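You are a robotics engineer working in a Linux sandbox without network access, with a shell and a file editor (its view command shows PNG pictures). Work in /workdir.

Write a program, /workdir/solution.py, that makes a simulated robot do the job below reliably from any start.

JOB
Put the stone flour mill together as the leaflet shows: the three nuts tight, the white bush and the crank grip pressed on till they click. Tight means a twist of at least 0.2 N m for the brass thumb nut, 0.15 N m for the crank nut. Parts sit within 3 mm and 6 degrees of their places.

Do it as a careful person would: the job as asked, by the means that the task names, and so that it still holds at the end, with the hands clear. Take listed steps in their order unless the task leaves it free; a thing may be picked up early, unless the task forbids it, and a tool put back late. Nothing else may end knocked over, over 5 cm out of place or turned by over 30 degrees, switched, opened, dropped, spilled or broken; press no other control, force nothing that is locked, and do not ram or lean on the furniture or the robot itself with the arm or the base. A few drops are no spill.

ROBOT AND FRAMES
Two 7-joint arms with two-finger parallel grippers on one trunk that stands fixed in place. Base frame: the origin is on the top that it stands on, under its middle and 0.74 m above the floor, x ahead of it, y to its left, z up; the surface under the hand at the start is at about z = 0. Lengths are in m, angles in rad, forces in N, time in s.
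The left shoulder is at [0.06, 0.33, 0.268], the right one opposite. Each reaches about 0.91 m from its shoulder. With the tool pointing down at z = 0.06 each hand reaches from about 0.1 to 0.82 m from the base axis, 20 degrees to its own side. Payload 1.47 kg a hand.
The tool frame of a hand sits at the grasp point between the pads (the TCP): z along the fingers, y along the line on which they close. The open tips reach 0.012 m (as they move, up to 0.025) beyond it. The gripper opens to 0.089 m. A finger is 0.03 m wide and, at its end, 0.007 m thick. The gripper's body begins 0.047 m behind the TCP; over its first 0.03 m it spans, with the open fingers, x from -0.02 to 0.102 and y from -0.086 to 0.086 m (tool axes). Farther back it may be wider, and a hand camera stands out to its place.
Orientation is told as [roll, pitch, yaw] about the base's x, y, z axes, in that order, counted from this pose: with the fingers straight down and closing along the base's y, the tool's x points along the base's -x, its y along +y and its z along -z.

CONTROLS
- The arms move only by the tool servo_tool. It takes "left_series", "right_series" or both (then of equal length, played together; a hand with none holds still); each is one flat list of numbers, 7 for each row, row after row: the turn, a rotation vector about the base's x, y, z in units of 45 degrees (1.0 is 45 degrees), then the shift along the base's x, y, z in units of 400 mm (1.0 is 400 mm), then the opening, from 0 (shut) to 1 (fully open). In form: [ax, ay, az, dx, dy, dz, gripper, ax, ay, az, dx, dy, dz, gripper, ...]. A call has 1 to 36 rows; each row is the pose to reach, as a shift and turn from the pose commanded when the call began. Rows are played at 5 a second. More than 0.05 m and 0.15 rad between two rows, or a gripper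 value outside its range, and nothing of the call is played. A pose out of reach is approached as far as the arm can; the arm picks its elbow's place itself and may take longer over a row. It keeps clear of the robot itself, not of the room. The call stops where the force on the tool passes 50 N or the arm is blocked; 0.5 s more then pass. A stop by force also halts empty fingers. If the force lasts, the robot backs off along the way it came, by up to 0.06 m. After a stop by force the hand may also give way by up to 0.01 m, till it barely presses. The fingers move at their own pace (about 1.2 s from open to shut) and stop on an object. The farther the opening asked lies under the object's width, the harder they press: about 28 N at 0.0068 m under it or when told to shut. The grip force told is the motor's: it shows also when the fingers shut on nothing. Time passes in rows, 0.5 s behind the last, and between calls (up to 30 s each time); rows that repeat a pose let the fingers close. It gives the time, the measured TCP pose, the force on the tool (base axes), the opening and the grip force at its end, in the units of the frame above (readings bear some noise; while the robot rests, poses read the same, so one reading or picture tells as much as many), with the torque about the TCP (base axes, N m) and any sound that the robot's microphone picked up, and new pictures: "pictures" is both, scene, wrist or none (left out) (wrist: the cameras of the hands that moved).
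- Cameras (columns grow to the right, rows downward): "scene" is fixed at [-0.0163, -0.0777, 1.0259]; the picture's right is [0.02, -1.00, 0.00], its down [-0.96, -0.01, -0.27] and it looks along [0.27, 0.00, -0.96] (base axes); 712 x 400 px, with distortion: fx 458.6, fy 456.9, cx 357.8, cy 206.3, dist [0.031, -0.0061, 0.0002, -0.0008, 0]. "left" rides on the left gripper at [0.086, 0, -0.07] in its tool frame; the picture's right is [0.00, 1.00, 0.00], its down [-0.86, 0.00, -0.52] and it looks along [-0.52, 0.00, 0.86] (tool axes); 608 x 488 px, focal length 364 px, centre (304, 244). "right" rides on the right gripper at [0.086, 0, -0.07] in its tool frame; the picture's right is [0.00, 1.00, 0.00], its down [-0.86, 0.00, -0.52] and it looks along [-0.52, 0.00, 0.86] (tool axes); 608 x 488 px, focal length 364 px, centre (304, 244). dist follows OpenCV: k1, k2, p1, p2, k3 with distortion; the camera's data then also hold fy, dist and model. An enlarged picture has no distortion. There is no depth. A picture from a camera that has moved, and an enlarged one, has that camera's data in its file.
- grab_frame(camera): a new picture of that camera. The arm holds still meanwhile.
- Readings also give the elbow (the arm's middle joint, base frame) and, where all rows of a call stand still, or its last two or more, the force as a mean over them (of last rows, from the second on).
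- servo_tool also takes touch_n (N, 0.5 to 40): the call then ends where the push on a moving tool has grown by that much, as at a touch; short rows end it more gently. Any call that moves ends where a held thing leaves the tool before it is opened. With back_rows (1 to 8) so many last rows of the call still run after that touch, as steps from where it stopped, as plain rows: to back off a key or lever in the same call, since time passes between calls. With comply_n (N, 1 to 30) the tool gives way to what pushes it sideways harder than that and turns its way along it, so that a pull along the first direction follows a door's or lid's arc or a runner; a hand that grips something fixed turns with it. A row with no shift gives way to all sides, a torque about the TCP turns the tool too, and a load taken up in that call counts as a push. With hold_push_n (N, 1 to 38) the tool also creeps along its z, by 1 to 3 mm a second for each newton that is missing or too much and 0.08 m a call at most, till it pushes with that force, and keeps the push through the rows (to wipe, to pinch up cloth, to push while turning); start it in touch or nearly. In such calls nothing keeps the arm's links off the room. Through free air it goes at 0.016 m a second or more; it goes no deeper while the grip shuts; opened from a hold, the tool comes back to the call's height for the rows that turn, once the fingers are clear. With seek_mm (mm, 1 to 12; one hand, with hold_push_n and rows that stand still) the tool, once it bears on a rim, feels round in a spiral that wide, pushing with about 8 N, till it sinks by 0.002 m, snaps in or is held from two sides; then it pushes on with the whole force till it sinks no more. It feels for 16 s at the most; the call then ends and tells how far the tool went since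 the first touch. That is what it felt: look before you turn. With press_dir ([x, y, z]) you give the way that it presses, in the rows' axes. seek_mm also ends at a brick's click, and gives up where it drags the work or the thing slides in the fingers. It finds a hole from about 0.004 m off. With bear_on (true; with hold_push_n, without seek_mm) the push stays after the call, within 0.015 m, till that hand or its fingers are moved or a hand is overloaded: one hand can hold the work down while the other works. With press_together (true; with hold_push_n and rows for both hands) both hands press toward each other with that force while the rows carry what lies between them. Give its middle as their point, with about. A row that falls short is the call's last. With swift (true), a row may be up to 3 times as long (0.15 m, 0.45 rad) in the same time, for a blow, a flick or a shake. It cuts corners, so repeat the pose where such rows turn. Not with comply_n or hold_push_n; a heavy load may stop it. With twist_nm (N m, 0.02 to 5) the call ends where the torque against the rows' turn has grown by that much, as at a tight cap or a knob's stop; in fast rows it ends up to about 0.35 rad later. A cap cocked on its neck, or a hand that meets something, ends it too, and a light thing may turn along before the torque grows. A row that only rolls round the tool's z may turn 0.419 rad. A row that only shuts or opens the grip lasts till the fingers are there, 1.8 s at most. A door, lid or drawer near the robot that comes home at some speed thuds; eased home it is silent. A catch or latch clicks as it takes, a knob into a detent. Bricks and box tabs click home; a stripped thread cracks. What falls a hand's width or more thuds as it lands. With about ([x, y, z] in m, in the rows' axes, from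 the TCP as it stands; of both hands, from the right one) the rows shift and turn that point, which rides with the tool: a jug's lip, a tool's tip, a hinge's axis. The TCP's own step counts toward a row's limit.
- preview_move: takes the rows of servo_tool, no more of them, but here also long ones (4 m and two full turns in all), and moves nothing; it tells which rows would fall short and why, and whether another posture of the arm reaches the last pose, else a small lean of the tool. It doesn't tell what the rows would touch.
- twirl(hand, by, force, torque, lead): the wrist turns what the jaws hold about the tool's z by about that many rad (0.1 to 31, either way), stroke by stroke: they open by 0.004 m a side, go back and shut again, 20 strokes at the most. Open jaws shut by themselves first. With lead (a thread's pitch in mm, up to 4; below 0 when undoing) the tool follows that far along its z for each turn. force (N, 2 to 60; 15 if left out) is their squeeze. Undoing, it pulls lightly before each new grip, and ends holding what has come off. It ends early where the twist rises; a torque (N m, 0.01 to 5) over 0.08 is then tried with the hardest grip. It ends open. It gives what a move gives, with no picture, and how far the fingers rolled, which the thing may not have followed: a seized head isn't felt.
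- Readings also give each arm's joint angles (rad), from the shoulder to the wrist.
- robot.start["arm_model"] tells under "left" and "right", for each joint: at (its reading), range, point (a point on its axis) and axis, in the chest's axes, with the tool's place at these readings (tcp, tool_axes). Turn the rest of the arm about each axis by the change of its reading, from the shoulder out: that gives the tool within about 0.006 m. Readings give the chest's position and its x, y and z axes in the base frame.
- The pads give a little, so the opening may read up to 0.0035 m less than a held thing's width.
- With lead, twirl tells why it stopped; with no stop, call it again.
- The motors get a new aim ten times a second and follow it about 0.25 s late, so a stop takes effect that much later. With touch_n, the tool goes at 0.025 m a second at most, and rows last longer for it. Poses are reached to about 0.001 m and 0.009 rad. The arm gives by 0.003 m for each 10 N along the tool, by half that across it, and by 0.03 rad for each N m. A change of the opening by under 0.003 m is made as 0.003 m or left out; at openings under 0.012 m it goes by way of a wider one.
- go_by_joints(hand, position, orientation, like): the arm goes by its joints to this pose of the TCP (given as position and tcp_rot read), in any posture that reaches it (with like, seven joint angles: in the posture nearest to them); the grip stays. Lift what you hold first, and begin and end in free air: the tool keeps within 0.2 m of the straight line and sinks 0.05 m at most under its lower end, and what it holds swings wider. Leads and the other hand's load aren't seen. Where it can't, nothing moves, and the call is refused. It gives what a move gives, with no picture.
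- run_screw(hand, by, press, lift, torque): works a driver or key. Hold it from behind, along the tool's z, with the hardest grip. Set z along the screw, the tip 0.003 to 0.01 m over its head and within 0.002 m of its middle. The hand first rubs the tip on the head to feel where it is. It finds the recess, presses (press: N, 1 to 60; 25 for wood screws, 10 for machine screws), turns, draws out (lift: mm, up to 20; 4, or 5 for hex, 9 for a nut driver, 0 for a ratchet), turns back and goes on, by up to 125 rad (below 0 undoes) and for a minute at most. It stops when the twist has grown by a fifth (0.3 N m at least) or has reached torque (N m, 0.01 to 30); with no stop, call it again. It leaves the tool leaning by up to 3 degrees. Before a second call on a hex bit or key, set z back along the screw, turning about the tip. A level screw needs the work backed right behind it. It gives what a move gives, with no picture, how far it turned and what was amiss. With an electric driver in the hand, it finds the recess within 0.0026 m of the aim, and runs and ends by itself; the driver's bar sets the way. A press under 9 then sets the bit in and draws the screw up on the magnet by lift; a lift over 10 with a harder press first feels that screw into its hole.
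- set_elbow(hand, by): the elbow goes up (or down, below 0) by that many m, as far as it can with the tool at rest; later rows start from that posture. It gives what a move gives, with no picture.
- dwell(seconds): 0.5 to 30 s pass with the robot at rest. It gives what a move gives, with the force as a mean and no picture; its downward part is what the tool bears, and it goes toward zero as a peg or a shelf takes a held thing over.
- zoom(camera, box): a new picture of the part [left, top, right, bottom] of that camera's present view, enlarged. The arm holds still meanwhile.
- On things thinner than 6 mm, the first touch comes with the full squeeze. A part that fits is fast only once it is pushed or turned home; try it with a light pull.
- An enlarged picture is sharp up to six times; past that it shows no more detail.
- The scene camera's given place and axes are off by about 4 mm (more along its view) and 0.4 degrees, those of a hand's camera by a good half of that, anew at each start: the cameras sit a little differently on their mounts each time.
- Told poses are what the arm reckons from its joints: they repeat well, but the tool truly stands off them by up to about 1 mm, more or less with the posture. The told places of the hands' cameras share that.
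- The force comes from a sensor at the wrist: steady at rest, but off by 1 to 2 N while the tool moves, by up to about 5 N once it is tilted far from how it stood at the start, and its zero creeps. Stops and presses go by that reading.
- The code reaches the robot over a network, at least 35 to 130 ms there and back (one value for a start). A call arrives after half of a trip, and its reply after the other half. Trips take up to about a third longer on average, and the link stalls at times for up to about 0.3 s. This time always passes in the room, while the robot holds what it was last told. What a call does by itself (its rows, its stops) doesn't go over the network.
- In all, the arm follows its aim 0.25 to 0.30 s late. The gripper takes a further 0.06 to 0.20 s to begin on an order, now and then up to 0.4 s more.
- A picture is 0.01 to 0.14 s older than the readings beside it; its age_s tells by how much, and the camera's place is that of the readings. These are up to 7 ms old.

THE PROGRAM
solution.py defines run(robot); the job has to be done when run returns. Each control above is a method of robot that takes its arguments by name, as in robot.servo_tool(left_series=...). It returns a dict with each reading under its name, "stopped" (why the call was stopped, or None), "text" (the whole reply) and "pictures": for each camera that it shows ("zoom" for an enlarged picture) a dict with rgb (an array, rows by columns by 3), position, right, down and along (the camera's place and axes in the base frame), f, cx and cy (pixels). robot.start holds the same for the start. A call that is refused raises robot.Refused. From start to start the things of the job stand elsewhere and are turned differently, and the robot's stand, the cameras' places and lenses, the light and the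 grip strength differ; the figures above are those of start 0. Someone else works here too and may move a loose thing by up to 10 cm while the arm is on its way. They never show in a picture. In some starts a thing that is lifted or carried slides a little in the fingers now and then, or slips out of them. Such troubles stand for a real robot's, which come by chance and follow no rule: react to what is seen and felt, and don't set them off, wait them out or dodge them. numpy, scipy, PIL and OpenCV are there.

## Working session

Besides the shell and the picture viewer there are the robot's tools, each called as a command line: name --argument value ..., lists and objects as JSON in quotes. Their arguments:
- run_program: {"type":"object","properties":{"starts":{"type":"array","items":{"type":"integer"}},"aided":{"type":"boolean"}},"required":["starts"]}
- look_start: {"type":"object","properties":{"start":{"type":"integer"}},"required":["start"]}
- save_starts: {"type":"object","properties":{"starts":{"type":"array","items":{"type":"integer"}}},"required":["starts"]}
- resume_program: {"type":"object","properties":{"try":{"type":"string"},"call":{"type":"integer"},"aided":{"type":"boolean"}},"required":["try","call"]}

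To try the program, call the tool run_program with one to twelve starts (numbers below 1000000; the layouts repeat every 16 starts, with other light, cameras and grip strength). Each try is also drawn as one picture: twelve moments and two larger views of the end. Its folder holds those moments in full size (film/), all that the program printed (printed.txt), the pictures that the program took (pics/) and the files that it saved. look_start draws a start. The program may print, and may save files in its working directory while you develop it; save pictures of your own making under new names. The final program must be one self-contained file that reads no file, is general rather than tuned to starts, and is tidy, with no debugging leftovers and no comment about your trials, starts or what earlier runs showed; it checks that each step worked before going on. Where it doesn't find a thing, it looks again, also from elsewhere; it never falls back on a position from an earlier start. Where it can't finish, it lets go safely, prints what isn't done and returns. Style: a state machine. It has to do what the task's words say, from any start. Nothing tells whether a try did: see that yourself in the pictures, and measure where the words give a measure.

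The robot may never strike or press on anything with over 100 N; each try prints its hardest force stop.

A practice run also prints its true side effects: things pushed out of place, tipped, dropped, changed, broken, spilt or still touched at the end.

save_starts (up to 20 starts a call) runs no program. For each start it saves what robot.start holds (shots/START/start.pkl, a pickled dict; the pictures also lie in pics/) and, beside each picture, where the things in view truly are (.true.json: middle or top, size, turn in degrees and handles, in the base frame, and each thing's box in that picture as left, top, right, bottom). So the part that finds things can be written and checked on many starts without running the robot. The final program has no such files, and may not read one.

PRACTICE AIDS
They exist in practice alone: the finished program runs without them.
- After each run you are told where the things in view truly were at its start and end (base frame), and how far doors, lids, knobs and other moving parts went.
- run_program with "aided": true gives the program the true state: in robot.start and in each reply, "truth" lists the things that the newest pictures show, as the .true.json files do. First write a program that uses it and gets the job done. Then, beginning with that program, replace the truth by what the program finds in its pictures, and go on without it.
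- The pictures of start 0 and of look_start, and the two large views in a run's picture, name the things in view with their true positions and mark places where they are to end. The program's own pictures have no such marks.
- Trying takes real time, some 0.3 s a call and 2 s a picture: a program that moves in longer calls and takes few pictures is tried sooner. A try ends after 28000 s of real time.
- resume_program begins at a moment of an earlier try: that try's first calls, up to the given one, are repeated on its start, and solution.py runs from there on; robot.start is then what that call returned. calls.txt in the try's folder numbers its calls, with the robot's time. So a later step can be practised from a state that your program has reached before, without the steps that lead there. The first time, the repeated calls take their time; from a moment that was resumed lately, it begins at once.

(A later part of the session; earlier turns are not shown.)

```bash
cd /workdir/work; python3 sm.py 041 2>&1 | cut -c1-260 | head -150
```

```text
== 041_start128
  c59 t129 f012 drawer: could not put it on a free spot of the table: laid wrong on purpose
  c72 t157 f012 drawer: the drawer is not where it was
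  c538 t1023 f194 crank: could not put it on a free spot of the table: laid wrong on purpose
  c551 t1046 f194 crank: the crank is not where it was
  c592 t1114 f205 !! call 596 servo_tool {'stopped in row 4 (left hand)': 'the held thing left the tool; the commanded pose is now the measured one'}
  c592 t1114 f205 crank: could not pick it up: it did not come along
  c598 t1128 f205 crank: the crank is not where it was
  c675 t1266 f229 !! call 677 go_by_joints {'heard': 'thud', 'stopped (left hand)': 'the held thing left the tool; the commanded pose is now the measured one'}
  c675 t1266 f229 washer: could not bring it over the mill and measure both: the left hand did not get there
  c678 t1271 f229 washer: the washer is not where it was
  c713 t1323 f229 washer: found no way to bring it
  c812 t1498 f229 not done: the washer is not fitted
  end LEAVE t 1498 real 2981
== 041_start129
  c491 t910 f174 crank: could not put it on a free spot of the table: laid wrong on purpose
  c503 t930 f174 crank: the crank is not where it was
  end LEAVE t 1339 real 3719
== 041_start130
  c38 t90 f001 cork pad: the cork pad is not where it was
  c91 t177 f013 drawer: could not pick it up: the jaws closed to 67 mm
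  c95 t187 f013 drawer: the drawer is not where it was
  c138 t262 f020 drawer: could not pick it up: the jaws closed to 67 mm
  c142 t277 f020 drawer: the drawer is not where it was
  c187 t364 f030 drawer: could not pick it up: the jaws closed to 67 mm
  c191 t373 f030 drawer: the drawer is not where it was
  c236 t470 f040 drawer: could not pick it up: the jaws closed to 67 mm
  c240 t480 f040 drawer: the drawer is not where it was
  c287 t575 f050 drawer: could not pick it up: the jaws closed to 67 mm
  c291 t584 f050 drawer: the drawer is not where it was
  c327 t635 f050 not done: the drawer is not fitted
  end LEAVE t 635 real 1173
== 041_start131
  c320 t617 f124 brass nut: could not turn a nut tight: it did not come down tight
  c488 t1061 f180 crank: could not put it on a free spot of the table: laid wrong on purpose
  c502 t1095 f180 crank: the crank is not where it was
  c883 t1796 f306 not done: the crank is not fitted
  end LEAVE t 1796 real 3676
== 041_start132
  c54 t118 f012 !! call 60 go_by_joints {'heard': 'thud', 'stopped (right hand)': 'the held thing left the tool; the commanded pose is now the measured one'}
  c54 t118 f012 drawer: could not put it on a free spot of the table: the right hand did not get there
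  c61 t129 f012 drawer: the drawer is not where it was
  c430 t840 f150 !! call 434 servo_tool {'stopped in row 4 (right hand)': 'the held thing left the tool; the commanded pose is now the measured one'}
  c430 t840 f150 shaft: could not pick it up: it did not come along
  c436 t850 f150 shaft: the shaft is not where it was
  c486 t930 f163 shaft: it stuck 21 mm from its seat
  c499 t974 f165 shaft: the shaft is not where it was
  c709 t1376 f236 !! call 720 servo_tool {'the left forearm leant on something, up to 4 N': ''}
  c709 t1376 f236 crank: could not put it on a free spot of the table: laid wrong on purpose
  c722 t1398 f236 crank: the crank is not where it was
  end LEAVE t 1884 real 4499
== 041_start133
  c43 t101 f003 cork pad: could not put it on a free spot of the table: laid wrong on purpose
  c55 t122 f003 cork pad: the cork pad is not where it was
  c150 t296 f034 drawer: could not start the drawer into its opening: the right hand did not get there
  c159 t311 f037 drawer: found no way to bring it
  c294 t550 f037 not done: the drawer is not fitted
  end LEAVE t 550 real 1016
== 041_start134
  c70 t163 f020 drawer: could not put it on a free spot of the table: laid wrong on purpose
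  c83 t187 f020 drawer: the drawer is not where it was
  c83 t187 f020 drawer: could not look over the table and find the parts: the left hand did not get there
  c85 t190 f020 drawer: the drawer is not where it was
  c120 t246 f020 drawer: could not look at a part from close by: the left hand did not get there
  c205 t415 f069 runner stone: could not pick it up: the jaws closed to 0 mm
  c209 t423 f069 runner stone: the runner stone is not where it was
  c420 t837 f138 !! call 421 go_by_joints {'stopped (right hand)': 'the held thing left the tool; the commanded pose is now the measured one'}
  c420 t837 f138 brass nut: could not put it on a free spot of the table: the right hand did not get there
  c422 t840 f138 brass nut: the brass nut is not where it was
  c456 t891 f138 brass nut: found no way to bring it
  c553 t1074 f138 not done: the brass nut is not fitted
  end LEAVE t 1074 real 2130
== 041_start135
  c204 t374 f072 !! call 206 go_by_joints {'heard': 'thud', 'stopped (right hand)': 'the held thing left the tool; the commanded pose is now the measured one'}
  c204 t374 f072 pillar: could not bring it over the mill and measure both: the right hand did not get there
  c207 t378 f072 pillar: the pillar is not where it was
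  c285 t540 f093 !! call 286 servo_tool {'the right wrist leant on something, up to 8 N': ''}
  c285 t540 f093 pillar: could not pick it up: something is in the fingers' way
  c286 t544 f093 !! call 287 dwell {'the right wrist leant on something, up to 8 N': ''}
  c286 t544 f093 !! call 288 servo_tool {'the right wrist leant on something, up to 7 N': ''}
  c291 t550 f095 !! call 292 servo_tool {'the right wrist leant on something, up to 5 N': ''}
  c291 t550 f095 pillar: could not pick it up: something is in the fingers' way
  c292 t553 f095 !! call 293 dwell {'the right wrist leant on something, up to 4 N': ''}
  c292 t553 f095 !! call 294 servo_tool {'the right wrist leant on something, up to 6 N': ''}
  c443 t849 f146 !! call 447 servo_tool {'stopped in row 4 (left hand)': 'the held thing left the tool; the commanded pose is now the measured one'}
  c443 t849 f146 brass nut: could not pick it up: it did not come along
  c449 t857 f146 brass nut: the brass nut is not where it was
  c680 t1278 f217 shaft: the shaft is not where it was
  c870 t1596 f232 shaft: not found: shaft
  c938 t1708 f232 not done: the shaft is not fitted
  end LEAVE t 1708 real 3199
== 041_start136
  c60 t141 f012 drawer: could not put it on a free spot of the table: laid wrong on purpose
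  c73 t169 f012 drawer: the drawer is not where it was
  c129 t268 f025 !! call 133 servo_tool {'stopped in row 4 (left hand)': 'the held thing left the tool; the commanded pose is now the measured one'}
  c129 t268 f025 drawer: could not pick it up: it did not come along
  c135 t278 f025 drawer: the runner stone is not where it was
  c201 t395 f045 drawer: could not pick it up: the jaws closed to 33 mm
  c205 t410 f045 drawer: the drawer is not where it was
  c249 t499 f052 drawer: could not pick it up: the jaws closed to 33 mm
  c253 t513 f052 drawer: the drawer is not where it was
  c296 t600 f059 drawer: could not pick it up: the jaws closed to 33 mm
  c300 t614 f059 drawer: the drawer is not where it was
  c301 t615 f059 not done: the drawer is not fitted
  end LEAVE t 615 real 1113
== 041_start137
  c203 t359 f074 casing: could not look at a part from close by: the right hand did not get there
  c216 t386 f077 casing: could not bring it over the mill and measure both: the right hand did not get there
  c320 t595 f111 !! call 324 servo_tool {'stopped in row 4 (right hand)': 'the held thing left the tool; the commanded pose is now the measured one'}
  c320 t595 f111 brass nut: could not pick it up: it did not come along
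  c326 t603 f111 brass nut: the brass nut is not where it was
  c511 t960 f175 crank: could not put it on a free spot of the table: laid wrong on purpose
  c524 t990 f175 crank: the crank is not where it was
  c619 t1158 f197 crank: found no way to bring it
  c720 t1315 f197 not done: the crank is not fitted
  end LEAVE t 1315 real 2849
== 041_start138
  c57 t123 f012 drawer: could not put it on a free spot of the table: laid wrong on purpose
  c70 t150 f012 drawer: the drawer is not where it was
  c179 t345 f035 drawer: could not pick it up: the jaws closed to 68 mm
  c183 t362 f035 drawer: the drawer is not where it was
  c226 t436 f042 drawer: could not pick it up: the jaws closed to 68 mm
  c230 t452 f042 drawer: the drawer is not where it was
  c278 t539 f052 drawer: could not pick it up: the jaws closed to 68 mm
  c282 t547 f052 drawer: the drawer is not where it was
  c330 t636 f062 drawer: could not pick it up: the jaws closed to 68 mm
  c334 t645 f062 not done: the drawer is not fitted
  end LEAVE t 645 real 1153
== 041_start141
  c189 t356 f061 runner stone: it stuck 2 mm from its seat
  c293 t547 f110 !! call 297 servo_tool {'stopped in row 4 (left hand)': 'the held thing left the tool; the commanded pose is now the measured one'}
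  c293 t547 f110 bridge: could not pick it up: it did not come along
  c299 t556 f110 bridge: the bridge is not where it was
  c491 t970 f161 shaft: it stuck 10 mm from its seat
  c500 t1002 f166 shaft: it stuck 18 mm from its seat
  c528 t1066 f184 shaft: it stuck 5 mm from its seat
  c561 t1134 f203 shaft: it stuck 12 mm from its seat
  c661 t1324 f246 crank: could not put it on a free spot of the table: laid wrong on purpose
  c674 t1350 f246 crank: the crank is not where it was
  c674 t1350 f246 crank: could not look over the table and find the parts: the right hand did not get there
  c676 t1352 f246 crank: the crank is not where it was
  c676 t1352 f246 crank: could not look over the table and find the parts: the right hand did not get there
  c678 t1354 f246 crank: the crank is not where it was
  c678 t1354 f246 crank: could not look over the table and find the parts: the right hand did not get there
  c680 t1357 f246 crank: the crank is not where it was
  c680 t1357 f246 crank: could not look over the table and find the parts: the right hand did not get there
  c682 t1359 f246 crank: the crank is not where it was
  c682 t1359 f246 crank: could not look over the table and find the parts: the right hand did not get there
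  c684 t1361 f246 crank: the crank is not where it was
  c685 t1362 f246 crank: could not take the hands away and report: the right hand did not get there
```

```bash
cd /workdir/work; wc -l src/*.py; cat src/h_job.py
```

```text
   275 src/a_geometry.py
   214 src/b_vision.py
   202 src/c_parts.py
   290 src/d_arm.py
   295 src/e_room.py
   296 src/f_find.py
   445 src/g_plan.py
   675 src/h_job.py
     4 src/z_run.py
  2696 total


# ---------------------------------------------------------------- the state machine

SEATED = 1.8 * MM
CAUGHT = {State.TIGHTEN: 1.5 * MM, State.SQUEEZE: 10 * MM}
GIVE = 0.15 * MM
CRANK_AND_GRIP = 46 * MM
PATIENCE = 12
STROKE = 4.8
ELBOW_OUT = 1.4
STATIONS = ((0.29, 0.66, 2), (0.30, 0.46, 3), (0.53, 0.48, 2), (0.56, 0.20, 2), (0.46, 0.05, 1), (0.30, 0.30, 1),
            (0.26, 0.14, 2), (0.20, 0.06, 1))
UNKNOWN_TABLE = [column(0.1, 0, 0.15, half=(0.15, 1)), column(0.55, 0, CLUTTER_TOP, half=(0.3, 1)),
                 column(0.78, 0, 1, half=(0.1, 1))]


def hover_over(tool, thing):
    return tool.raised(max(0.03, thing.top + 0.055 - tool.p[2]))


class Job:
    """Each state is a method that does its work and returns the next state."""

    def __init__(self, robot):
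        self.robot = robot
        self.arms = [Arm(robot, side) for side in SIDES]
        self.room = Room(self.arms)
        self.planner = Planner(self.room)
        self.step = self.errand = self.sought = self.first_sight = None
        self.setbacks, self.rounds, self.jams = (collections.Counter() for _ in range(3))
        self.surveys = self.clicks_before = 0
        self.map_in_doubt = False

    def run(self, state=State.SURVEY):
        while state:
            try:
                state = getattr(self, state.name.lower())()
            except (Trouble, self.robot.Refused) as trouble:
                self.note_setback(f"could not {state.value}: {trouble}")
                state = {State.RECOVER: State.LEAVE, State.LEAVE: None}.get(state, State.RECOVER)

    def note_setback(self, text, weight=1):
        print(f"{self.step.kind.name if self.step else 'mill'}: {text}")
        self.setbacks[self.step] += weight

    @property
    def worn_out(self):
        return self.setbacks[self.step] + self.rounds[self.step] / 4 > PATIENCE

    @property
    def clicks(self):
        return sum(arm.clicks for arm in self.arms)

    # -- moving

    def travel(self, arm, goal):
        """Takes a hand and its load to a pose in free air."""
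        if np.linalg.norm(goal.p - arm.aim.p) < 0.045 and goal.angle_to(arm.aim) < 0.3:
            there = arm.move(goal, 0.02)
        else:
            if abs(arm.joints[2]) > ELBOW_OUT:
                arm.move(arm.within_reach(Pose((*arm.aim.p[:2], 0.52), arm.aim.R)))
            points = hand_points(max(arm.width, arm.opening))
            if arm.load:
                points = np.vstack([points, arm.in_hand(part_points(arm.load.kind))])
            route = Space(self.room, arm, (arm.load,), self.room.other(arm).aim).route(goal, points)
            there = route and self.follow(arm, *route, goal)
        if not there:
            if "left the tool" not in str(arm.reply["stopped"]):
                self.room.denied.append((arm, goal))
                if arm.reply["stopped"] or np.linalg.norm(arm.force) > 10:
                    self.note_setback(f"the {arm.side} hand met something on its way", 3)
                    self.map_in_doubt = True
            raise Trouble(f"the {arm.side} hand did not get there")

    @staticmethod
    def follow(arm, rise, swings, goal):
        def reach(pose):
            return np.linalg.norm(pose.p - arm.aim.p) < 2 * MM or arm.move(pose)

        return reach(rise) and all(itertools.starmap(arm.swing_to, swings)) and reach(goal)

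    def park(self, arm):
        if apart(arm.tool.p, arm.parking.p) > 0.02:
            self.travel(arm, arm.parking)

    def take_over(self, arm):
        self.park(self.room.other(arm))
        self.planner.busy = arm

    def descend(self, arm, tool, opening):
        """Comes down to a pose with the jaws at an opening, ready to stop at a touch."""
        arm.opening, arm.retreat = opening, arm.aim
        legs = [(tool.raised(0.02), 0.02), (tool, 5 * MM)]
        arm.play([arm.aim] + path(arm.aim, legs), touch_n=8)
        if np.linalg.norm(arm.tool.p - tool.p) > 2.5 * MM:
            if self.setbacks[self.step]:
                self.room.denied.append((arm, tool))
            raise Trouble("something is in the fingers' way")

    @staticmethod
    def let_go(arm, thing, opening):
        """Opens the jaws and rises to where the camera has the part in view."""
        arm.load, arm.retreat, arm.opening = None, None, opening
        arm.play([arm.aim] + path(arm.aim, [(arm.aim.raised(0.01), 0.01), (hover_over(arm.aim, thing), 0.025)]))

    # -- looking

    def measure(self, thing, guess, view, search):
        """Fits a part that rests on something to a close picture."""
        turns = np.radians(((-8, -4, 0, 4, 8) if search > 5 * MM else (-3, 0, 3)) if thing.period else (0,))
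        freedom = Freedom((search, search, 0), (5 * MM, 5 * MM, 0, 0, 0, 0.1 if thing.period else 0),
                          [(0, 0, turn) for turn in turns])
        return fit_model(thing.kind.solids, guess, [view], freedom, self.room.bodies(thing))

    def sight(self, arm, thing, search, turns=(0.0,)):
        """Looks at a part, which may be turned by any of these angles; notes where it is,
        and tells whether it was there."""
        if thing.kind is CRANK and thing.pose.p[2] > BASE.height:
            return self.sight_crank(arm, thing)
        view, fits, body = arm.close_view(thing.corners, search + 2 * MM), [], thing.pose(extent([thing.kind.body])[0])
        guesses = [(thing.pose.spun(turn, thing.middle), search, 0.96 if turn else 1.0) for turn in turns]
        guesses += [(thing.pose.spun(math.pi, body), search, 0.96)] * (math.pi in turns and apart(body, thing.middle) > 3 * MM)
        for guess, reach, odds in guesses + [(thing.pose, 2 * MM, 1.04)] * (thing.kind is BASE):
            fit = self.measure(thing, guess, view, reach)
            fits.append((fit.share * odds, fit))
        fit = max(fits, key=lambda pair: pair[0])[1]
        if not fit.seen:
            return False
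        if thing.kind is BASE:
            self.room.move_mill(fit.pose)
        else:
            thing.pose = fit.pose
        return True

    def sight_crank(self, arm, crank):
        """Finds how the crank is turned on its shaft. Its end may hang a little till its nut is tight."""
        room = self.room
        hub = flat(*room.fitted(SHAFT).pose.p[:2], step_of(CRANK).at[2], crank.pose.yaw)
        droops = (0.0,) if any(thing.kind is CRANK_NUT and thing.fast for thing in room.mill) else (0.0, 0.05, 0.1)
        for span in (0.24, math.pi):
            yaws = np.arange(-span, span, 0.02)
            view = arm.close_view(np.vstack([hub.spun(yaw)(CRANK.corners) for yaw in yaws]))
            turns = [turn_of(about_z(yaw) @ turned((0, droop, 0))) for yaw in yaws for droop in droops]
            spread = (2 * MM, 2 * MM, 0, *(0.003 + 0.2 * max(droops),) * 2, 0.1)
            freedom = Freedom((1.5 * MM, 1.5 * MM, 0), spread, turns, hub.R, np.zeros(3))
            fit = fit_model(CRANK.solids, hub, [view], freedom, room.bodies(crank))
            if fit.seen and fit.share > 0.45:
                level_pose = flat(*fit.pose.p, fit.pose.yaw)
                for grip in (thing for thing in room.mill if thing.kind is GRIP):
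                    grip.pose = level_pose @ crank.pose.inverse @ grip.pose
                crank.pose = level_pose
                return True
        return False

    def sight_twice(self, arm, thing):
        """Finds the place and the height of a part under the hand by looking at it from two sides."""
        across, targets = [], []
        for side in sorted((-1, 1), key=lambda side: side * arm.sign * arm.joints[6]):
            arm.wind_to(side * TURN / 4)
            fit = self.measure(thing, thing.pose, arm.close_view(thing.corners, 8 * MM), 6 * MM)
            if not fit.seen:
                raise Trouble(f"the {thing.kind.name} is not where it was")
            middle = fit.pose(thing.kind.middle)
            ray = unit(middle - arm.tool(arm.mount.p))
            across.append(np.eye(3) - np.outer(ray, ray))
            targets.append(across[-1] @ middle)
        thing.pose = thing.pose.shifted(np.linalg.solve(sum(across), sum(targets)) - thing.middle)

    def sight_peg(self, arm, kind, owner):
        """Sets a part's place right by a peg on it, looking past the held part on both sides."""
        peg, start, fits = Thing(kind, owner.pose), arm.aim, []
        for side in (-1, 1):
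            arm.move(start.shifted(side * 0.035 * start.R[:, 1]), 0.02)
            fits.append(self.measure(peg, peg.pose, arm.close_view(peg.corners, 5.5 * MM), 3.5 * MM))
        places = [fit.pose.p for fit in fits if fit.seen and fit.share > 0.85 * max(each.share for each in fits)]
        if not places:
            raise Trouble(f"the {kind.name} is not where it was")
        owner.pose = Pose(np.mean(places, axis=0), owner.pose.R)

    def identify(self, arm, thing):
        """Finds from close by which way up a stray part lies, and tells whether it is that part at all.
        The more often it has been missed, the less is asked of the fit, for it may be leaning on something."""
        view, kind, fits = arm.close_view(thing.corners, 0.02), thing.kind, []
        solids, bodies = [*kind.solids, *kind.marks], self.room.bodies(thing)
        least = 0.45 - 0.025 * sum(other.kind is kind for other in self.room.doubts)
        for guise in (guise for guise in guises(kind, True) if guise.kind is kind):
            turns = [(0, 0, yaw) for yaw in np.arange(0, guise.period or 0.01, 2 * MM / extent(solids)[1])]
            freedom = Freedom((10 * MM, 10 * MM, 0), (5 * MM, 5 * MM, 0, 0, 0, 0.1 * bool(guise.period)), turns)
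            fits.append(fit_model(solids, guise.pose.shifted(thing.middle * (1, 1, 0)), [view], freedom, bodies))
        poses = [fit.pose for fit in fits if fit.seen and fit.share > least]
        thing.pose = max(poses, key=lambda pose: evidence(solids, pose, view, bodies), default=thing.pose)
        thing.stray = False
        return bool(poses) and kind.unlike(Shot(view, arm.grey).colour_of(thing)) < 4.5

    @staticmethod
    def measure_load(arm, view, guess, search=0.0):
        """Fits the held part, free to have slid and swung between the pads; the pose is in the tool's frame."""
        kind = arm.load.kind
        turns = [(0, turn, 0) for turn in (np.linspace(-0.3, 0.3, 7) if search else (0,))]
        freedom = Freedom((search, 0, search), (3 * MM, 0.5 * MM, 3 * MM, 0.003, 0.1, 0.05 if kind.period else 0),
                          turns, arm.tool.R)
        fit = fit_model(kind.solids, arm.tool @ guess, [view], freedom)
        return Fit(arm.tool.inverse @ fit.pose, fit.share, fit.count)

    def mind_load(self, arm):
        """Tells whether the held part can be made out, and notes it if it has slid since it was taken.
        A picture tells little along its line of sight, so a shift that way counts for less."""
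        if not arm.laden:
            raise Trouble("it is no longer held")
        first, middle = self.first_sight, arm.load.kind.middle
        view = arm.close_view(arm.load.corners, 8 * MM)
        fit = self.measure_load(arm, view, first.pose)
        if fit.share < 0.85 * first.share:
            wide = self.measure_load(arm, view, first.pose, 8 * MM)
            fit = wide if wide.share > 1.15 * fit.share else fit
        if fit.share < 0.15:
            return False
        shift, ray = fit.pose(middle) - first.pose(middle), unit(first.pose(middle) - arm.mount.p)
        if np.linalg.norm(shift - 0.75 * (shift @ ray) * ray) > 0.8 * MM or fit.pose.angle_to(first.pose) > 0.05:
            arm.in_hand = fit.pose @ first.pose.inverse @ arm.in_hand
            arm.load.pose, self.first_sight = arm.tool @ arm.in_hand, fit
        return True

    def lookout(self, arm, above, mate):
        """The pose next to this one from which the held part hides least of its mate."""
        space, choices = Space(self.room, arm), []
        for back, side in itertools.product((0, 0.015, 0.03, 0.045), (0, -0.025, 0.025)):
            tool = above.shifted(above.R @ (-back, side, 0))
            bodies = [(arm.load.kind.solids, tool @ arm.in_hand), *self.room.bodies(mate)]
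            if space.comfort(tool) > 0 or back == side == 0:
                count = len(contour(mate.kind.solids, mate.pose, arm.view_of(arm.lens, tool), 3 * MM, bodies)[0])
                choices.append(((count + 20) * (1 - 5 * math.hypot(back, side)), tool))
        return max(choices, key=lambda choice: choice[0])[1]

    def goal(self, mate):
        """The errand's goal on the mill as that has last been seen."""
        seat, period = self.room.seat(self.step, mate), self.step.period
        turn = wrap(self.errand.goal.yaw - seat.yaw)
        return seat.spun(turn - wrap(turn, period) if period else turn)

    def photograph(self, arm):
        """Shots from all over one side of the table, from other places each time."""
        self.take_over(arm)
        back, aside = 0.02 * (self.surveys % 3), 0.04 * (self.surveys % 2)
        stations = [hand_pose((x - back * (x > 0.4), arm.sign * (y + aside), 0.33 + 0.1 * bool(arm.load)),
                              arm.sign * quarters * TURN / 4, 0.35) for x, y, quarters in STATIONS]
        pictures = []
        for station in stations if apart(arm.aim.p, arm.parking.p) < 0.1 else stations[::-1]:
            if Space(self.room, arm).ease(station, hand_points(OPEN), 0.0) > 0:
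                self.travel(arm, station)
                if not arm.load and arm.opening < OPEN:
                    arm.set_opening(OPEN)
                pictures.append((arm.picture(), arm.tool, np.vstack([each.spine for each in self.arms])))
        return arm.shots(pictures)

    # -- the states

    def survey(self):
        room, sought = self.room, self.sought
        room.clutter = UNKNOWN_TABLE
        order = sorted(self.arms, key=lambda arm: arm is not self.planner.busy)
        albums = [self.photograph(arm) for arm in order]
        shots, held = albums[0] + albums[1], [arm.load for arm in self.arms]
        for thing in room.loose:
            if thing is sought or (thing not in held and seen_through(thing, shots)):
                room.things.remove(thing)
        if sought and sought.kind is BASE:
            find_mill(room, shots)
        found = find_parts(room.missing, room.things, room, shots, 1.0, self.surveys > 0)
        if not self.surveys:
            for arm, album, tilt in zip(order, albums, camera_tilts(albums, found)):
                arm.mount = arm.mount @ tilt
                for shot in album:
                    shot.view.pose = shot.view.pose @ tilt
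        room.add(found, shots)
        for least in (0.7, 0.45)[:1 + (self.surveys > 0)]:
            room.add(find_parts(room.missing, room.things, room, shots, least, self.surveys > 0), shots)
        map_room(room, shots)
        self.sought, self.map_in_doubt, self.surveys = None, False, self.surveys + 1
< truncated lines 292-379 >
...(self.errand.goal.p - self.room.base.pose.p)
        return self.after_sliding((arm.tool.p - before) * (1, 1, 0))

    def after_sliding(self, shift):
        """Notes that the errand's part has been slid over the table. The mill is looked at anew."""
        arm, thing = self.errand.arm, self.errand.thing
        self.let_go(arm, thing, self.errand.hold.opening)
        if thing.kind is not BASE:
            thing.pose, thing.stray = thing.pose.shifted(shift), True
            return State.CHOOSE
        self.room.move_mill(thing.pose.shifted(shift))
        if self.errand.hold is not PUSHER and self.sight(arm, thing, 8 * MM, (0.0, -0.33, 0.33)):
            return State.CHOOSE
        self.sought = thing
        return State.SURVEY if self.errand.hold is PUSHER else State.SEARCH

    def align(self):
        room, step, arm = self.room, self.step, self.errand.arm
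        goal = self.goal(step.over)
        above = goal.raised(self.over_mill - goal.p[2]) @ arm.in_hand.inverse
        self.travel(arm, self.lookout(arm, above, room.fitted(step.over)))
        if not self.mind_load(arm) or (arm.in_hand @ self.errand.grasp).lean > 0.25:
            raise Trouble("it sits askew in the fingers")
        if not self.sight_mates(arm):
            self.sought = room.base
            return State.SEARCH
        if step.peg:
            self.sight_peg(arm, step.peg, room.fitted(step.over))
        return State.SLIDE if step.kind is DRAWER else State.INSERT

    def sight_mates(self, arm):
        """Looks at the base and at what the step's part goes on, and tells whether the base was there."""
        if not self.sight(arm, self.room.base, 8 * MM):
            return False
        for mate in dict.fromkeys((self.step.onto, self.step.over)):
            if mate not in (BASE, RUNNER) and self.step.peg is not TIP:
                self.sight(arm, self.room.fitted(mate), 4 * MM)
        return True

    @property
    def over_mill(self):
        """The height at which the held part passes over all of the mill."""
        return max(thing.top for thing in self.room.mill) + 0.012

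    def insert(self):
        step, arm = self.step, self.errand.arm
        start, end = self.goal(step.over), self.goal(step.onto)
        rest, past, tries = end.p[2], -0.5 * MM if step.kind is GRIP else 4 * MM, self.jams[step]
        nudge = 0.3 * MM * min(tries, 3) * about_z(2.4 * tries)[:, 0] * step.delicate

        def tool(pose, height):
            return pose.raised(height - pose.p[2]).shifted(nudge) @ arm.in_hand.inverse

        def short():
            return (arm.load.pose.p[2] - rest) * arm.laden

        def go_on():
            """Gives way to what pushes from the side and goes on down, for as long as that gets further."""
            before = math.inf
            while SEATED < short() < before - MM:
                before, eased = short(), arm.aim.shifted(GIVE * (arm.force - free) * (1, 1, 0))
                arm.play([eased.raised(MM)] + line(eased, eased.raised(-before - past), 1.5 * MM), touch_n=step.push)

        free, self.clicks_before = arm.force, self.clicks
        legs = [(tool(start, self.over_mill), 0.02), (tool(start, step.entry + 3 * MM), 5 * MM)]
        if step.entry > rest + 0.01:
            legs += [(tool(start, step.entry - 4 * MM), MM), (tool(end, rest + 5 * MM), 3 * MM)]
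        arm.play(path(arm.aim, [*legs, (tool(end, rest - past), MM)]), touch_n=step.push)
        held = arm.in_hand
        if short() > SEATED:
            go_on()
            if short() > SEATED and not step.delicate:
                arm.play([arm.aim] * 3, hold_push_n=9, seek_mm=3)
                go_on()
            if arm.laden:
                self.mind_load(arm)
        reached = arm.load.pose
        down = short() <= SEATED or reached.p[2] < step.entry - CAUGHT.get(step.fasten, math.inf)
        if not arm.laden or (down and apart(reached.p, end.p) < 3 * MM and reached.lean < 0.15):
            return State.CHECK
        self.jams[step] += 1
        self.note_setback(f"it stuck {np.linalg.norm(reached.p - end.p) / MM:.0f} mm from its seat")
        arm.move(arm.aim.raised(self.over_mill - reached.p[2]), 0.01)
        return State.ALIGN if self.jams[step] % 3 and arm.in_hand is held else State.RECOVER

    def slide(self):
        arm, drawer, end = self.errand.arm, self.errand.thing, self.goal(BASE)
        start = drawn_out(end, DRAWER_RUN + 0.008).raised(0.008)
        self.travel(arm, start @ arm.in_hand.inverse)
        self.mind_load(arm)
        marks = ((DRAWER_RUN, 5 * MM), (DRAWER_RUN - 0.016, MM), (0.0, 3 * MM))
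        legs = [(drawn_out(end, out).raised(0.6 * MM) @ arm.in_hand.inverse, step) for out, step in marks]
        arm.play(path(arm.aim, legs), touch_n=self.step.push)
        short = (end.p - drawer.pose.p) @ end.R[:, 1]
        if short > 3 * MM:
            self.note_setback(f"it stuck {short / MM:.0f} mm before its place")
            arm.move(arm.aim.shifted((start.p - drawer.pose.p) * (1, 1, 0)), 0.01)
            return State.ALIGN if self.setbacks[self.step] % 3 else State.RECOVER
        drawer.pose, drawer.step = sagging(end), self.step
        self.let_go(arm, drawer, self.errand.hold.opening)
        return State.CHOOSE

    def shut(self):
        step, drawer = self.step, self.room.done(self.step)
        ease, arm, grasp = self.planner.at_knob(drawer)
        if ease <= 0:
            raise Trouble("no hand gets at its knob")
        self.take_over(arm)
        arm.set_opening(DRAWER_KNOB.opening)
        self.travel(arm, hover_over(drawer.pose @ grasp, drawer))
        if not self.sight(arm, drawer, 6 * MM):
            raise Trouble("it is not where it was")
        self.descend(arm, drawer.pose @ grasp, DRAWER_KNOB.opening)
        arm.shut_on(DRAWER_KNOB.width)
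        home = drawn_out(self.room.seat(step), -step.proud)
        marks = (((home.p - drawer.pose.p) @ home.R[:, 1], MM), (4 * MM, 3 * MM), (-4 * MM, MM))
        legs = [(drawn_out(home, out).raised(0.7 * MM) @ grasp, length) for out, length in marks]
        arm.play(path(arm.aim, legs), touch_n=step.push)
        drawer.pose = drawn_out(home, max((home.p - (arm.tool @ grasp.inverse).p) @ home.R[:, 1], 0))
        self.let_go(arm, drawer, DRAWER_KNOB.opening)
        felt = drawer.pose
        if not self.sight(arm, self.room.base, 4 * MM):
            raise Trouble("the base is not where it was")
        self.sight(arm, drawer, 4 * MM)
        gaps_left = [apart(pose.p, self.room.base.pose(step.at)) for pose in (felt, drawer.pose)]
        if min(gaps_left) > 1.5 * MM or max(gaps_left) > 5 * MM:
            raise Trouble(f"it stands {max(gaps_left) / MM:.0f} mm off its place")
        drawer.fast = True
        print("drawer: shut")
        return State.CHOOSE

    def check(self):
        step, arm, thing = self.step, self.errand.arm, self.errand.thing

        def sits():
            seat = self.room.seat(step).p
            return apart(thing.pose.p, seat) < 3 * MM and (step.fasten or thing.pose.p[2] < seat[2] + 2.5 * MM)

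        thing.pose, slipped = self.goal(step.onto), not arm.laden
        self.let_go(arm, thing, self.errand.hold.opening)
        if slipped or not (self.sight(arm, thing, 5 * MM) and sits()):
            arm.move(arm.aim.raised(max(self.over_mill + 0.03 - arm.aim.p[2], 0.0)))
            self.sight_mates(arm)
            thing.pose, self.sought = self.goal(step.onto), thing
            self.sight_twice(arm, thing)
            if thing.pose.p[2] < step.at[2] - 2.5 * MM:
                return State.SEARCH
            self.sought = None
        if sits():
            thing.step = step
            print(f"{step.kind.name}: in place")
        else:
            self.note_setback("it does not sit in its place")
        return State.CHOOSE

    def come_over(self, arm, thing, tool):
        """Takes a hand over a round part on the mill, and returns its working pose as set right by close looks."""
        before = thing.pose.p
        self.travel(arm, hover_over(tool, thing))
        if not self.sight(arm, self.room.base, 8 * MM):
            raise Trouble("the mill is not where it was")
        self.sight_twice(arm, thing)
        return tool.shifted(thing.pose.p - before)

    def look_at_crank(self):
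        """Takes a hand over the crank's nut and looks at the mill; returns that arm and its pose at the nut."""
        room, hold = self.room, CRANK_NUT.holds[0]
        nut, own = room.fitted(CRANK_NUT), [thing for thing in room.mill if thing.kind in (CRANK, GRIP, CRANK_NUT)]
        _, arm, tool = self.planner.over(nut.pose(hold.spot), hold, own)
        self.take_over(arm)
        self.travel(arm, hover_over(tool, max(own, key=lambda thing: thing.top)))
        if not (self.sight(arm, room.base, 8 * MM) and self.sight_crank(arm, room.fitted(CRANK))):
            arm.wind_to(math.pi / 2 * (-1) ** round(self.setbacks[self.step]))
            if not (self.sight(arm, room.base, 8 * MM) and self.sight_crank(arm, room.fitted(CRANK))):
                raise Trouble("the crank can't be made out")
        return arm, grasp_pose(nut.pose(hold.spot), hold, tool.yaw)

    def clamp_crank(self, width, nut):
        """Closes a level hand over and under the crank's end; returns that arm and the other hand's pose."""
        self.look_at_crank()
        crank = self.room.fitted(CRANK)
        own = [thing for thing in self.room.mill if thing.kind in (CRANK, GRIP, CRANK_NUT)]
        ease, arm, tool, partner = self.planner.clamp(crank.pose, width, *own, nut=nut)
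        if ease <= 0:
            raise Trouble("no hand gets at the crank")
        self.take_over(arm)
        arm.set_opening(width + CLAMP_SLACK)
        self.travel(arm, tool.advanced(-STAND_OFF))
        arm.retreat = arm.aim
        if not arm.move(tool, 5 * MM, touch_n=8):
            raise Trouble("something is in the fingers' way")
        arm.shut_on(width)
        return arm, partner

    @staticmethod
    def run_down(arm, nut):
        """Spins a nut down in long strokes, slowly on its last turn, till it resists."""
        fall = THREAD * STROKE / TURN
        for _ in range(12):
            nut.pose, arm.opening = nut.pose.raised(-fall), nut.kind.holds[0].width + 8 * MM
            arm.wind_to(-STROKE / 2)
            arm.opening = 0.0
            arm.play([arm.aim, arm.aim.raised(-fall)])
            if not arm.roll(STROKE, 0.4 if nut.pose.p[2] > nut.step.at[2] + THREAD else 0.18, twist_nm=0.12):
                break
        arm.opening = nut.kind.holds[0].width + 8 * MM
        arm.wind_to(0.0)

    def tighten(self):
        step, nut, holder = self.step, self.room.done(self.step), None
        hold = nut.kind.holds[0]
        if nut.kind is CRANK_NUT:
            holder, tool = self.clamp_crank(CRANK.height, True)
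            arm = self.room.other(holder)
            tool = grasp_pose(nut.pose(hold.spot), hold, tool.yaw)
        else:
            _, arm, tool = self.planner.over(nut.pose(hold.spot), hold, (nut,))
            self.take_over(arm)
        tool = self.come_over(arm, nut, tool)
        self.descend(arm, Pose(tool.p, arm.aim.R), hold.opening)
        self.run_down(arm, nut)
        tight = any(arm.twirl(2, step.twist + 0.1) for _ in range(4))
        nut.pose = nut.pose.raised(step.at[2] - nut.pose.p[2])
        self.let_go(arm, nut, hold.opening)
        if holder:
            holder.back_off()
        self.sight_twice(arm, nut)
        if not tight or nut.pose.p[2] > step.at[2] + step.proud / 2:
            raise Trouble("it did not come down tight")
        nut.fast = True
        print(f"{nut.kind.name}: tight")
        return State.CHOOSE

    def press(self):
        bush, astride = self.room.done(self.step), Hold(18, 0)
        _, arm, tool = self.planner.over(bush.pose((0, 0, BUSH.height)), astride, self.room.mill)
        self.take_over(arm)
        tool = Pose(self.come_over(arm, bush, tool).p, arm.aim.R)
        self.descend(arm, tool.raised(5 * MM), astride.width)
        arm.move(tool.raised(-4 * MM), MM, touch_n=2)
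        arm.lean(30)
        arm.back_off()
        bush.fast = self.clicks > self.clicks_before
        if not bush.fast:
            raise Trouble("it did not click")
        bush.pose = bush.pose.raised(self.step.at[2] - bush.pose.p[2])
        print("bush: clicked home")
        return State.CHOOSE

    def squeeze(self):
        grip = self.room.done(self.step)
        if self.clicks == self.clicks_before:
            self.clamp_crank(CRANK_AND_GRIP, False)[0].back_off()
        grip.fast = self.clicks > self.clicks_before
        if not grip.fast:
            raise Trouble("it did not click")
        grip.pose = grip.pose.raised(self.step.at[2] - grip.pose.p[2])
        print("crank grip: clicked home")
        return State.CHOOSE

    def finish(self):
        room, (arm, tool) = self.room, self.look_at_crank()
        nut, crank, hold = room.fitted(CRANK_NUT), room.fitted(CRANK), CRANK_NUT.holds[0]
        turn = wrap(crank.pose.yaw - room.base.pose.yaw)
        if abs(turn) < math.radians(1.5):
            return State.LEAVE
        tool = self.come_over(arm, nut, tool)
        arm.wind_to(-turn / 2)
        self.descend(arm, Pose(tool.p, arm.aim.R), hold.opening)
        arm.shut_on(hold.width)
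        start, past = arm.tool.yaw, math.copysign(0.1, turn) if abs(turn) > 0.2 else 0.0
        angles = [*np.linspace(0, turn + past, 3 + int(abs(turn) / 0.1)), turn]
        arm.play([arm.aim.spun(-angle) for angle in angles], twist_nm=0.1)
        for thing in (crank, room.fitted(GRIP)):
            thing.pose = thing.pose.spun(wrap(arm.tool.yaw - start), nut.pose.p)
        self.let_go(arm, nut, hold.opening)
        self.setbacks[None] += 3
        return State.CHOOSE

    def recover(self):
        reply = self.robot.dwell(seconds=0.5)
        for arm in self.arms:
            arm.note(reply)
            arm.arrived(arm.aim)
        for arm in sorted(self.arms, key=lambda arm: arm.tool.R[2, 2]):
            if arm.laden:
                pick = Errand(arm.load, arm, self.errand.hold, arm.in_hand.inverse, self.errand.rest, 1.0, 0.0)
                self.errand = self.planner.put_away([pick], self.planner.spaces((arm.load,)))
                if not self.errand:
                    raise Trouble("there is no free spot")
                return State.SET_DOWN
            if arm.load:
                self.sought, arm.load = arm.load, None
            if arm.retreat:
                arm.back_off()
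        return State.SEARCH if self.sought and not self.worn_out else State.CHOOSE

    def leave(self):
        for arm in self.arms:
            self.park(arm)
        for step in LEAFLET:
            thing = self.room.done(step)
            if not thing:
                print(f"not done: the {step.kind.name} is not fitted")
            elif step.fasten and not thing.fast:
                print(f"not done: the {step.kind.name} is not made fast")
        return None
```

```bash
cd /workdir/work; sed -n 288,382p src/h_job.py
```

```text
        self.note_setback(f"the {self.sought.kind.name} is not where it was")
        self.room.doubts.append(Thing(self.sought.kind, self.sought.pose))
        return State.RECOVER if self.worn_out else State.SURVEY

    def choose(self):
        for self.step in LEAFLET:
            thing = self.room.done(self.step)
            if thing and (thing.fast or not self.step.fasten):
                continue
            self.rounds[self.step] += 1
            if self.worn_out:
                return State.LEAVE
            if self.map_in_doubt:
                return State.SURVEY
            if thing:
                return self.step.fasten
            self.errand = self.planner.errand_for(self.step)
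            if not self.errand:
                self.note_setback("found no way to bring it", 3)
                return State.SURVEY
            return State.LOCATE
        self.step = None
        return State.LEAVE if self.worn_out else State.FINISH

    def locate(self):
        errand = self.errand
        arm, thing, before = errand.arm, errand.thing, errand.thing.pose
        self.take_over(arm)
        if arm.opening > errand.hold.opening + 5 * MM:
            arm.set_opening(errand.hold.opening)
        self.travel(arm, hover_over(thing.pose @ errand.grasp, thing))
        alike = {SIXTH: (-SIXTH / 3, SIXTH / 3), TURN: () if thing.kind is BASE else (math.pi,)}.get(thing.period, ())
        if (thing.stray and not self.identify(arm, thing)) or not self.sight(arm, thing, 12 * MM, (0.0, *alike)):
            self.sought = thing
            return State.SEARCH
        moved = apart(before(thing.kind.middle), thing.middle) > 5 * MM or before.angle_to(thing.pose) > 0.1
        return State.CHOOSE if moved else State.GRASP

    def grasp(self):
        errand = self.errand
        arm, thing, hold = errand.arm, errand.thing, errand.hold
        self.descend(arm, thing.pose @ errand.grasp, hold.opening)
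        if hold is PUSHER:
            return State.SHOVE
        self.sought = thing
        arm.shut_on(hold.width)
        self.sought = None
        if thing.kind is BASE:
            return State.DRAG
        view = arm.close_view(thing.corners, 8 * MM)
        fit = self.measure(thing, thing.pose, view, 2 * MM)
        arm.load, arm.in_hand = thing, arm.tool.inverse @ (fit.pose if fit.seen else thing.pose)
        self.first_sight = self.measure_load(arm, view, arm.in_hand)
        if not arm.move(arm.aim.raised(0.035), 0.012):
            raise Trouble("it did not come along")
        arm.retreat = None
        return State.ALIGN if errand.step else State.SET_DOWN

    def set_down(self):
        errand = self.errand
        arm, thing, goal = errand.arm, errand.thing, errand.goal
        self.travel(arm, goal.raised(0.03) @ arm.in_hand.inverse)
        legs = [(goal.raised(0.01), 5 * MM)] * self.mind_load(arm) + [(goal.raised(-0.006), 1.2 * MM)]
        arm.play(path(arm.aim, [(pose @ arm.in_hand.inverse, step) for pose, step in legs]), touch_n=5)
        thing.pose = goal
        self.let_go(arm, thing, errand.hold.opening)
        thing.pose, thing.stray = settled(thing.kind, goal), self.setbacks[self.step] > 0
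        if self.sight(arm, thing, 6 * MM + apart(thing.pose.p, goal.p) / 3) or self.worn_out:
            return State.CHOOSE
        self.sought = thing
        return State.SEARCH

    def shove(self):
        errand, arm, before = self.errand, self.errand.arm, self.errand.arm.tool.p
        arm.move(errand.goal @ errand.grasp, 4 * MM, touch_n=30 if errand.thing.kind is BASE else 6)
        shift = arm.tool.p - before
        arm.move(arm.aim.shifted(6 * MM * unit(errand.thing.pose.p - errand.goal.p)))
        return self.after_sliding(shift * (1, 1, 0))

    def drag(self):
        arm, before = self.errand.arm, self.errand.arm.tool.p
        arm.haul(self.errand.goal.p - self.room.base.pose.p)
        return self.after_sliding((arm.tool.p - before) * (1, 1, 0))

    def after_sliding(self, shift):
        """Notes that the errand's part has been slid over the table. The mill is looked at anew."""
        arm, thing = self.errand.arm, self.errand.thing
        self.let_go(arm, thing, self.errand.hold.opening)
        if thing.kind is not BASE:
            thing.pose, thing.stray = thing.pose.shifted(shift), True
            return State.CHOOSE
        self.room.move_mill(thing.pose.shifted(shift))
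        if self.errand.hold is not PUSHER and self.sight(arm, thing, 8 * MM, (0.0, -0.33, 0.33)):
            return State.CHOOSE
        self.sought = thing
```

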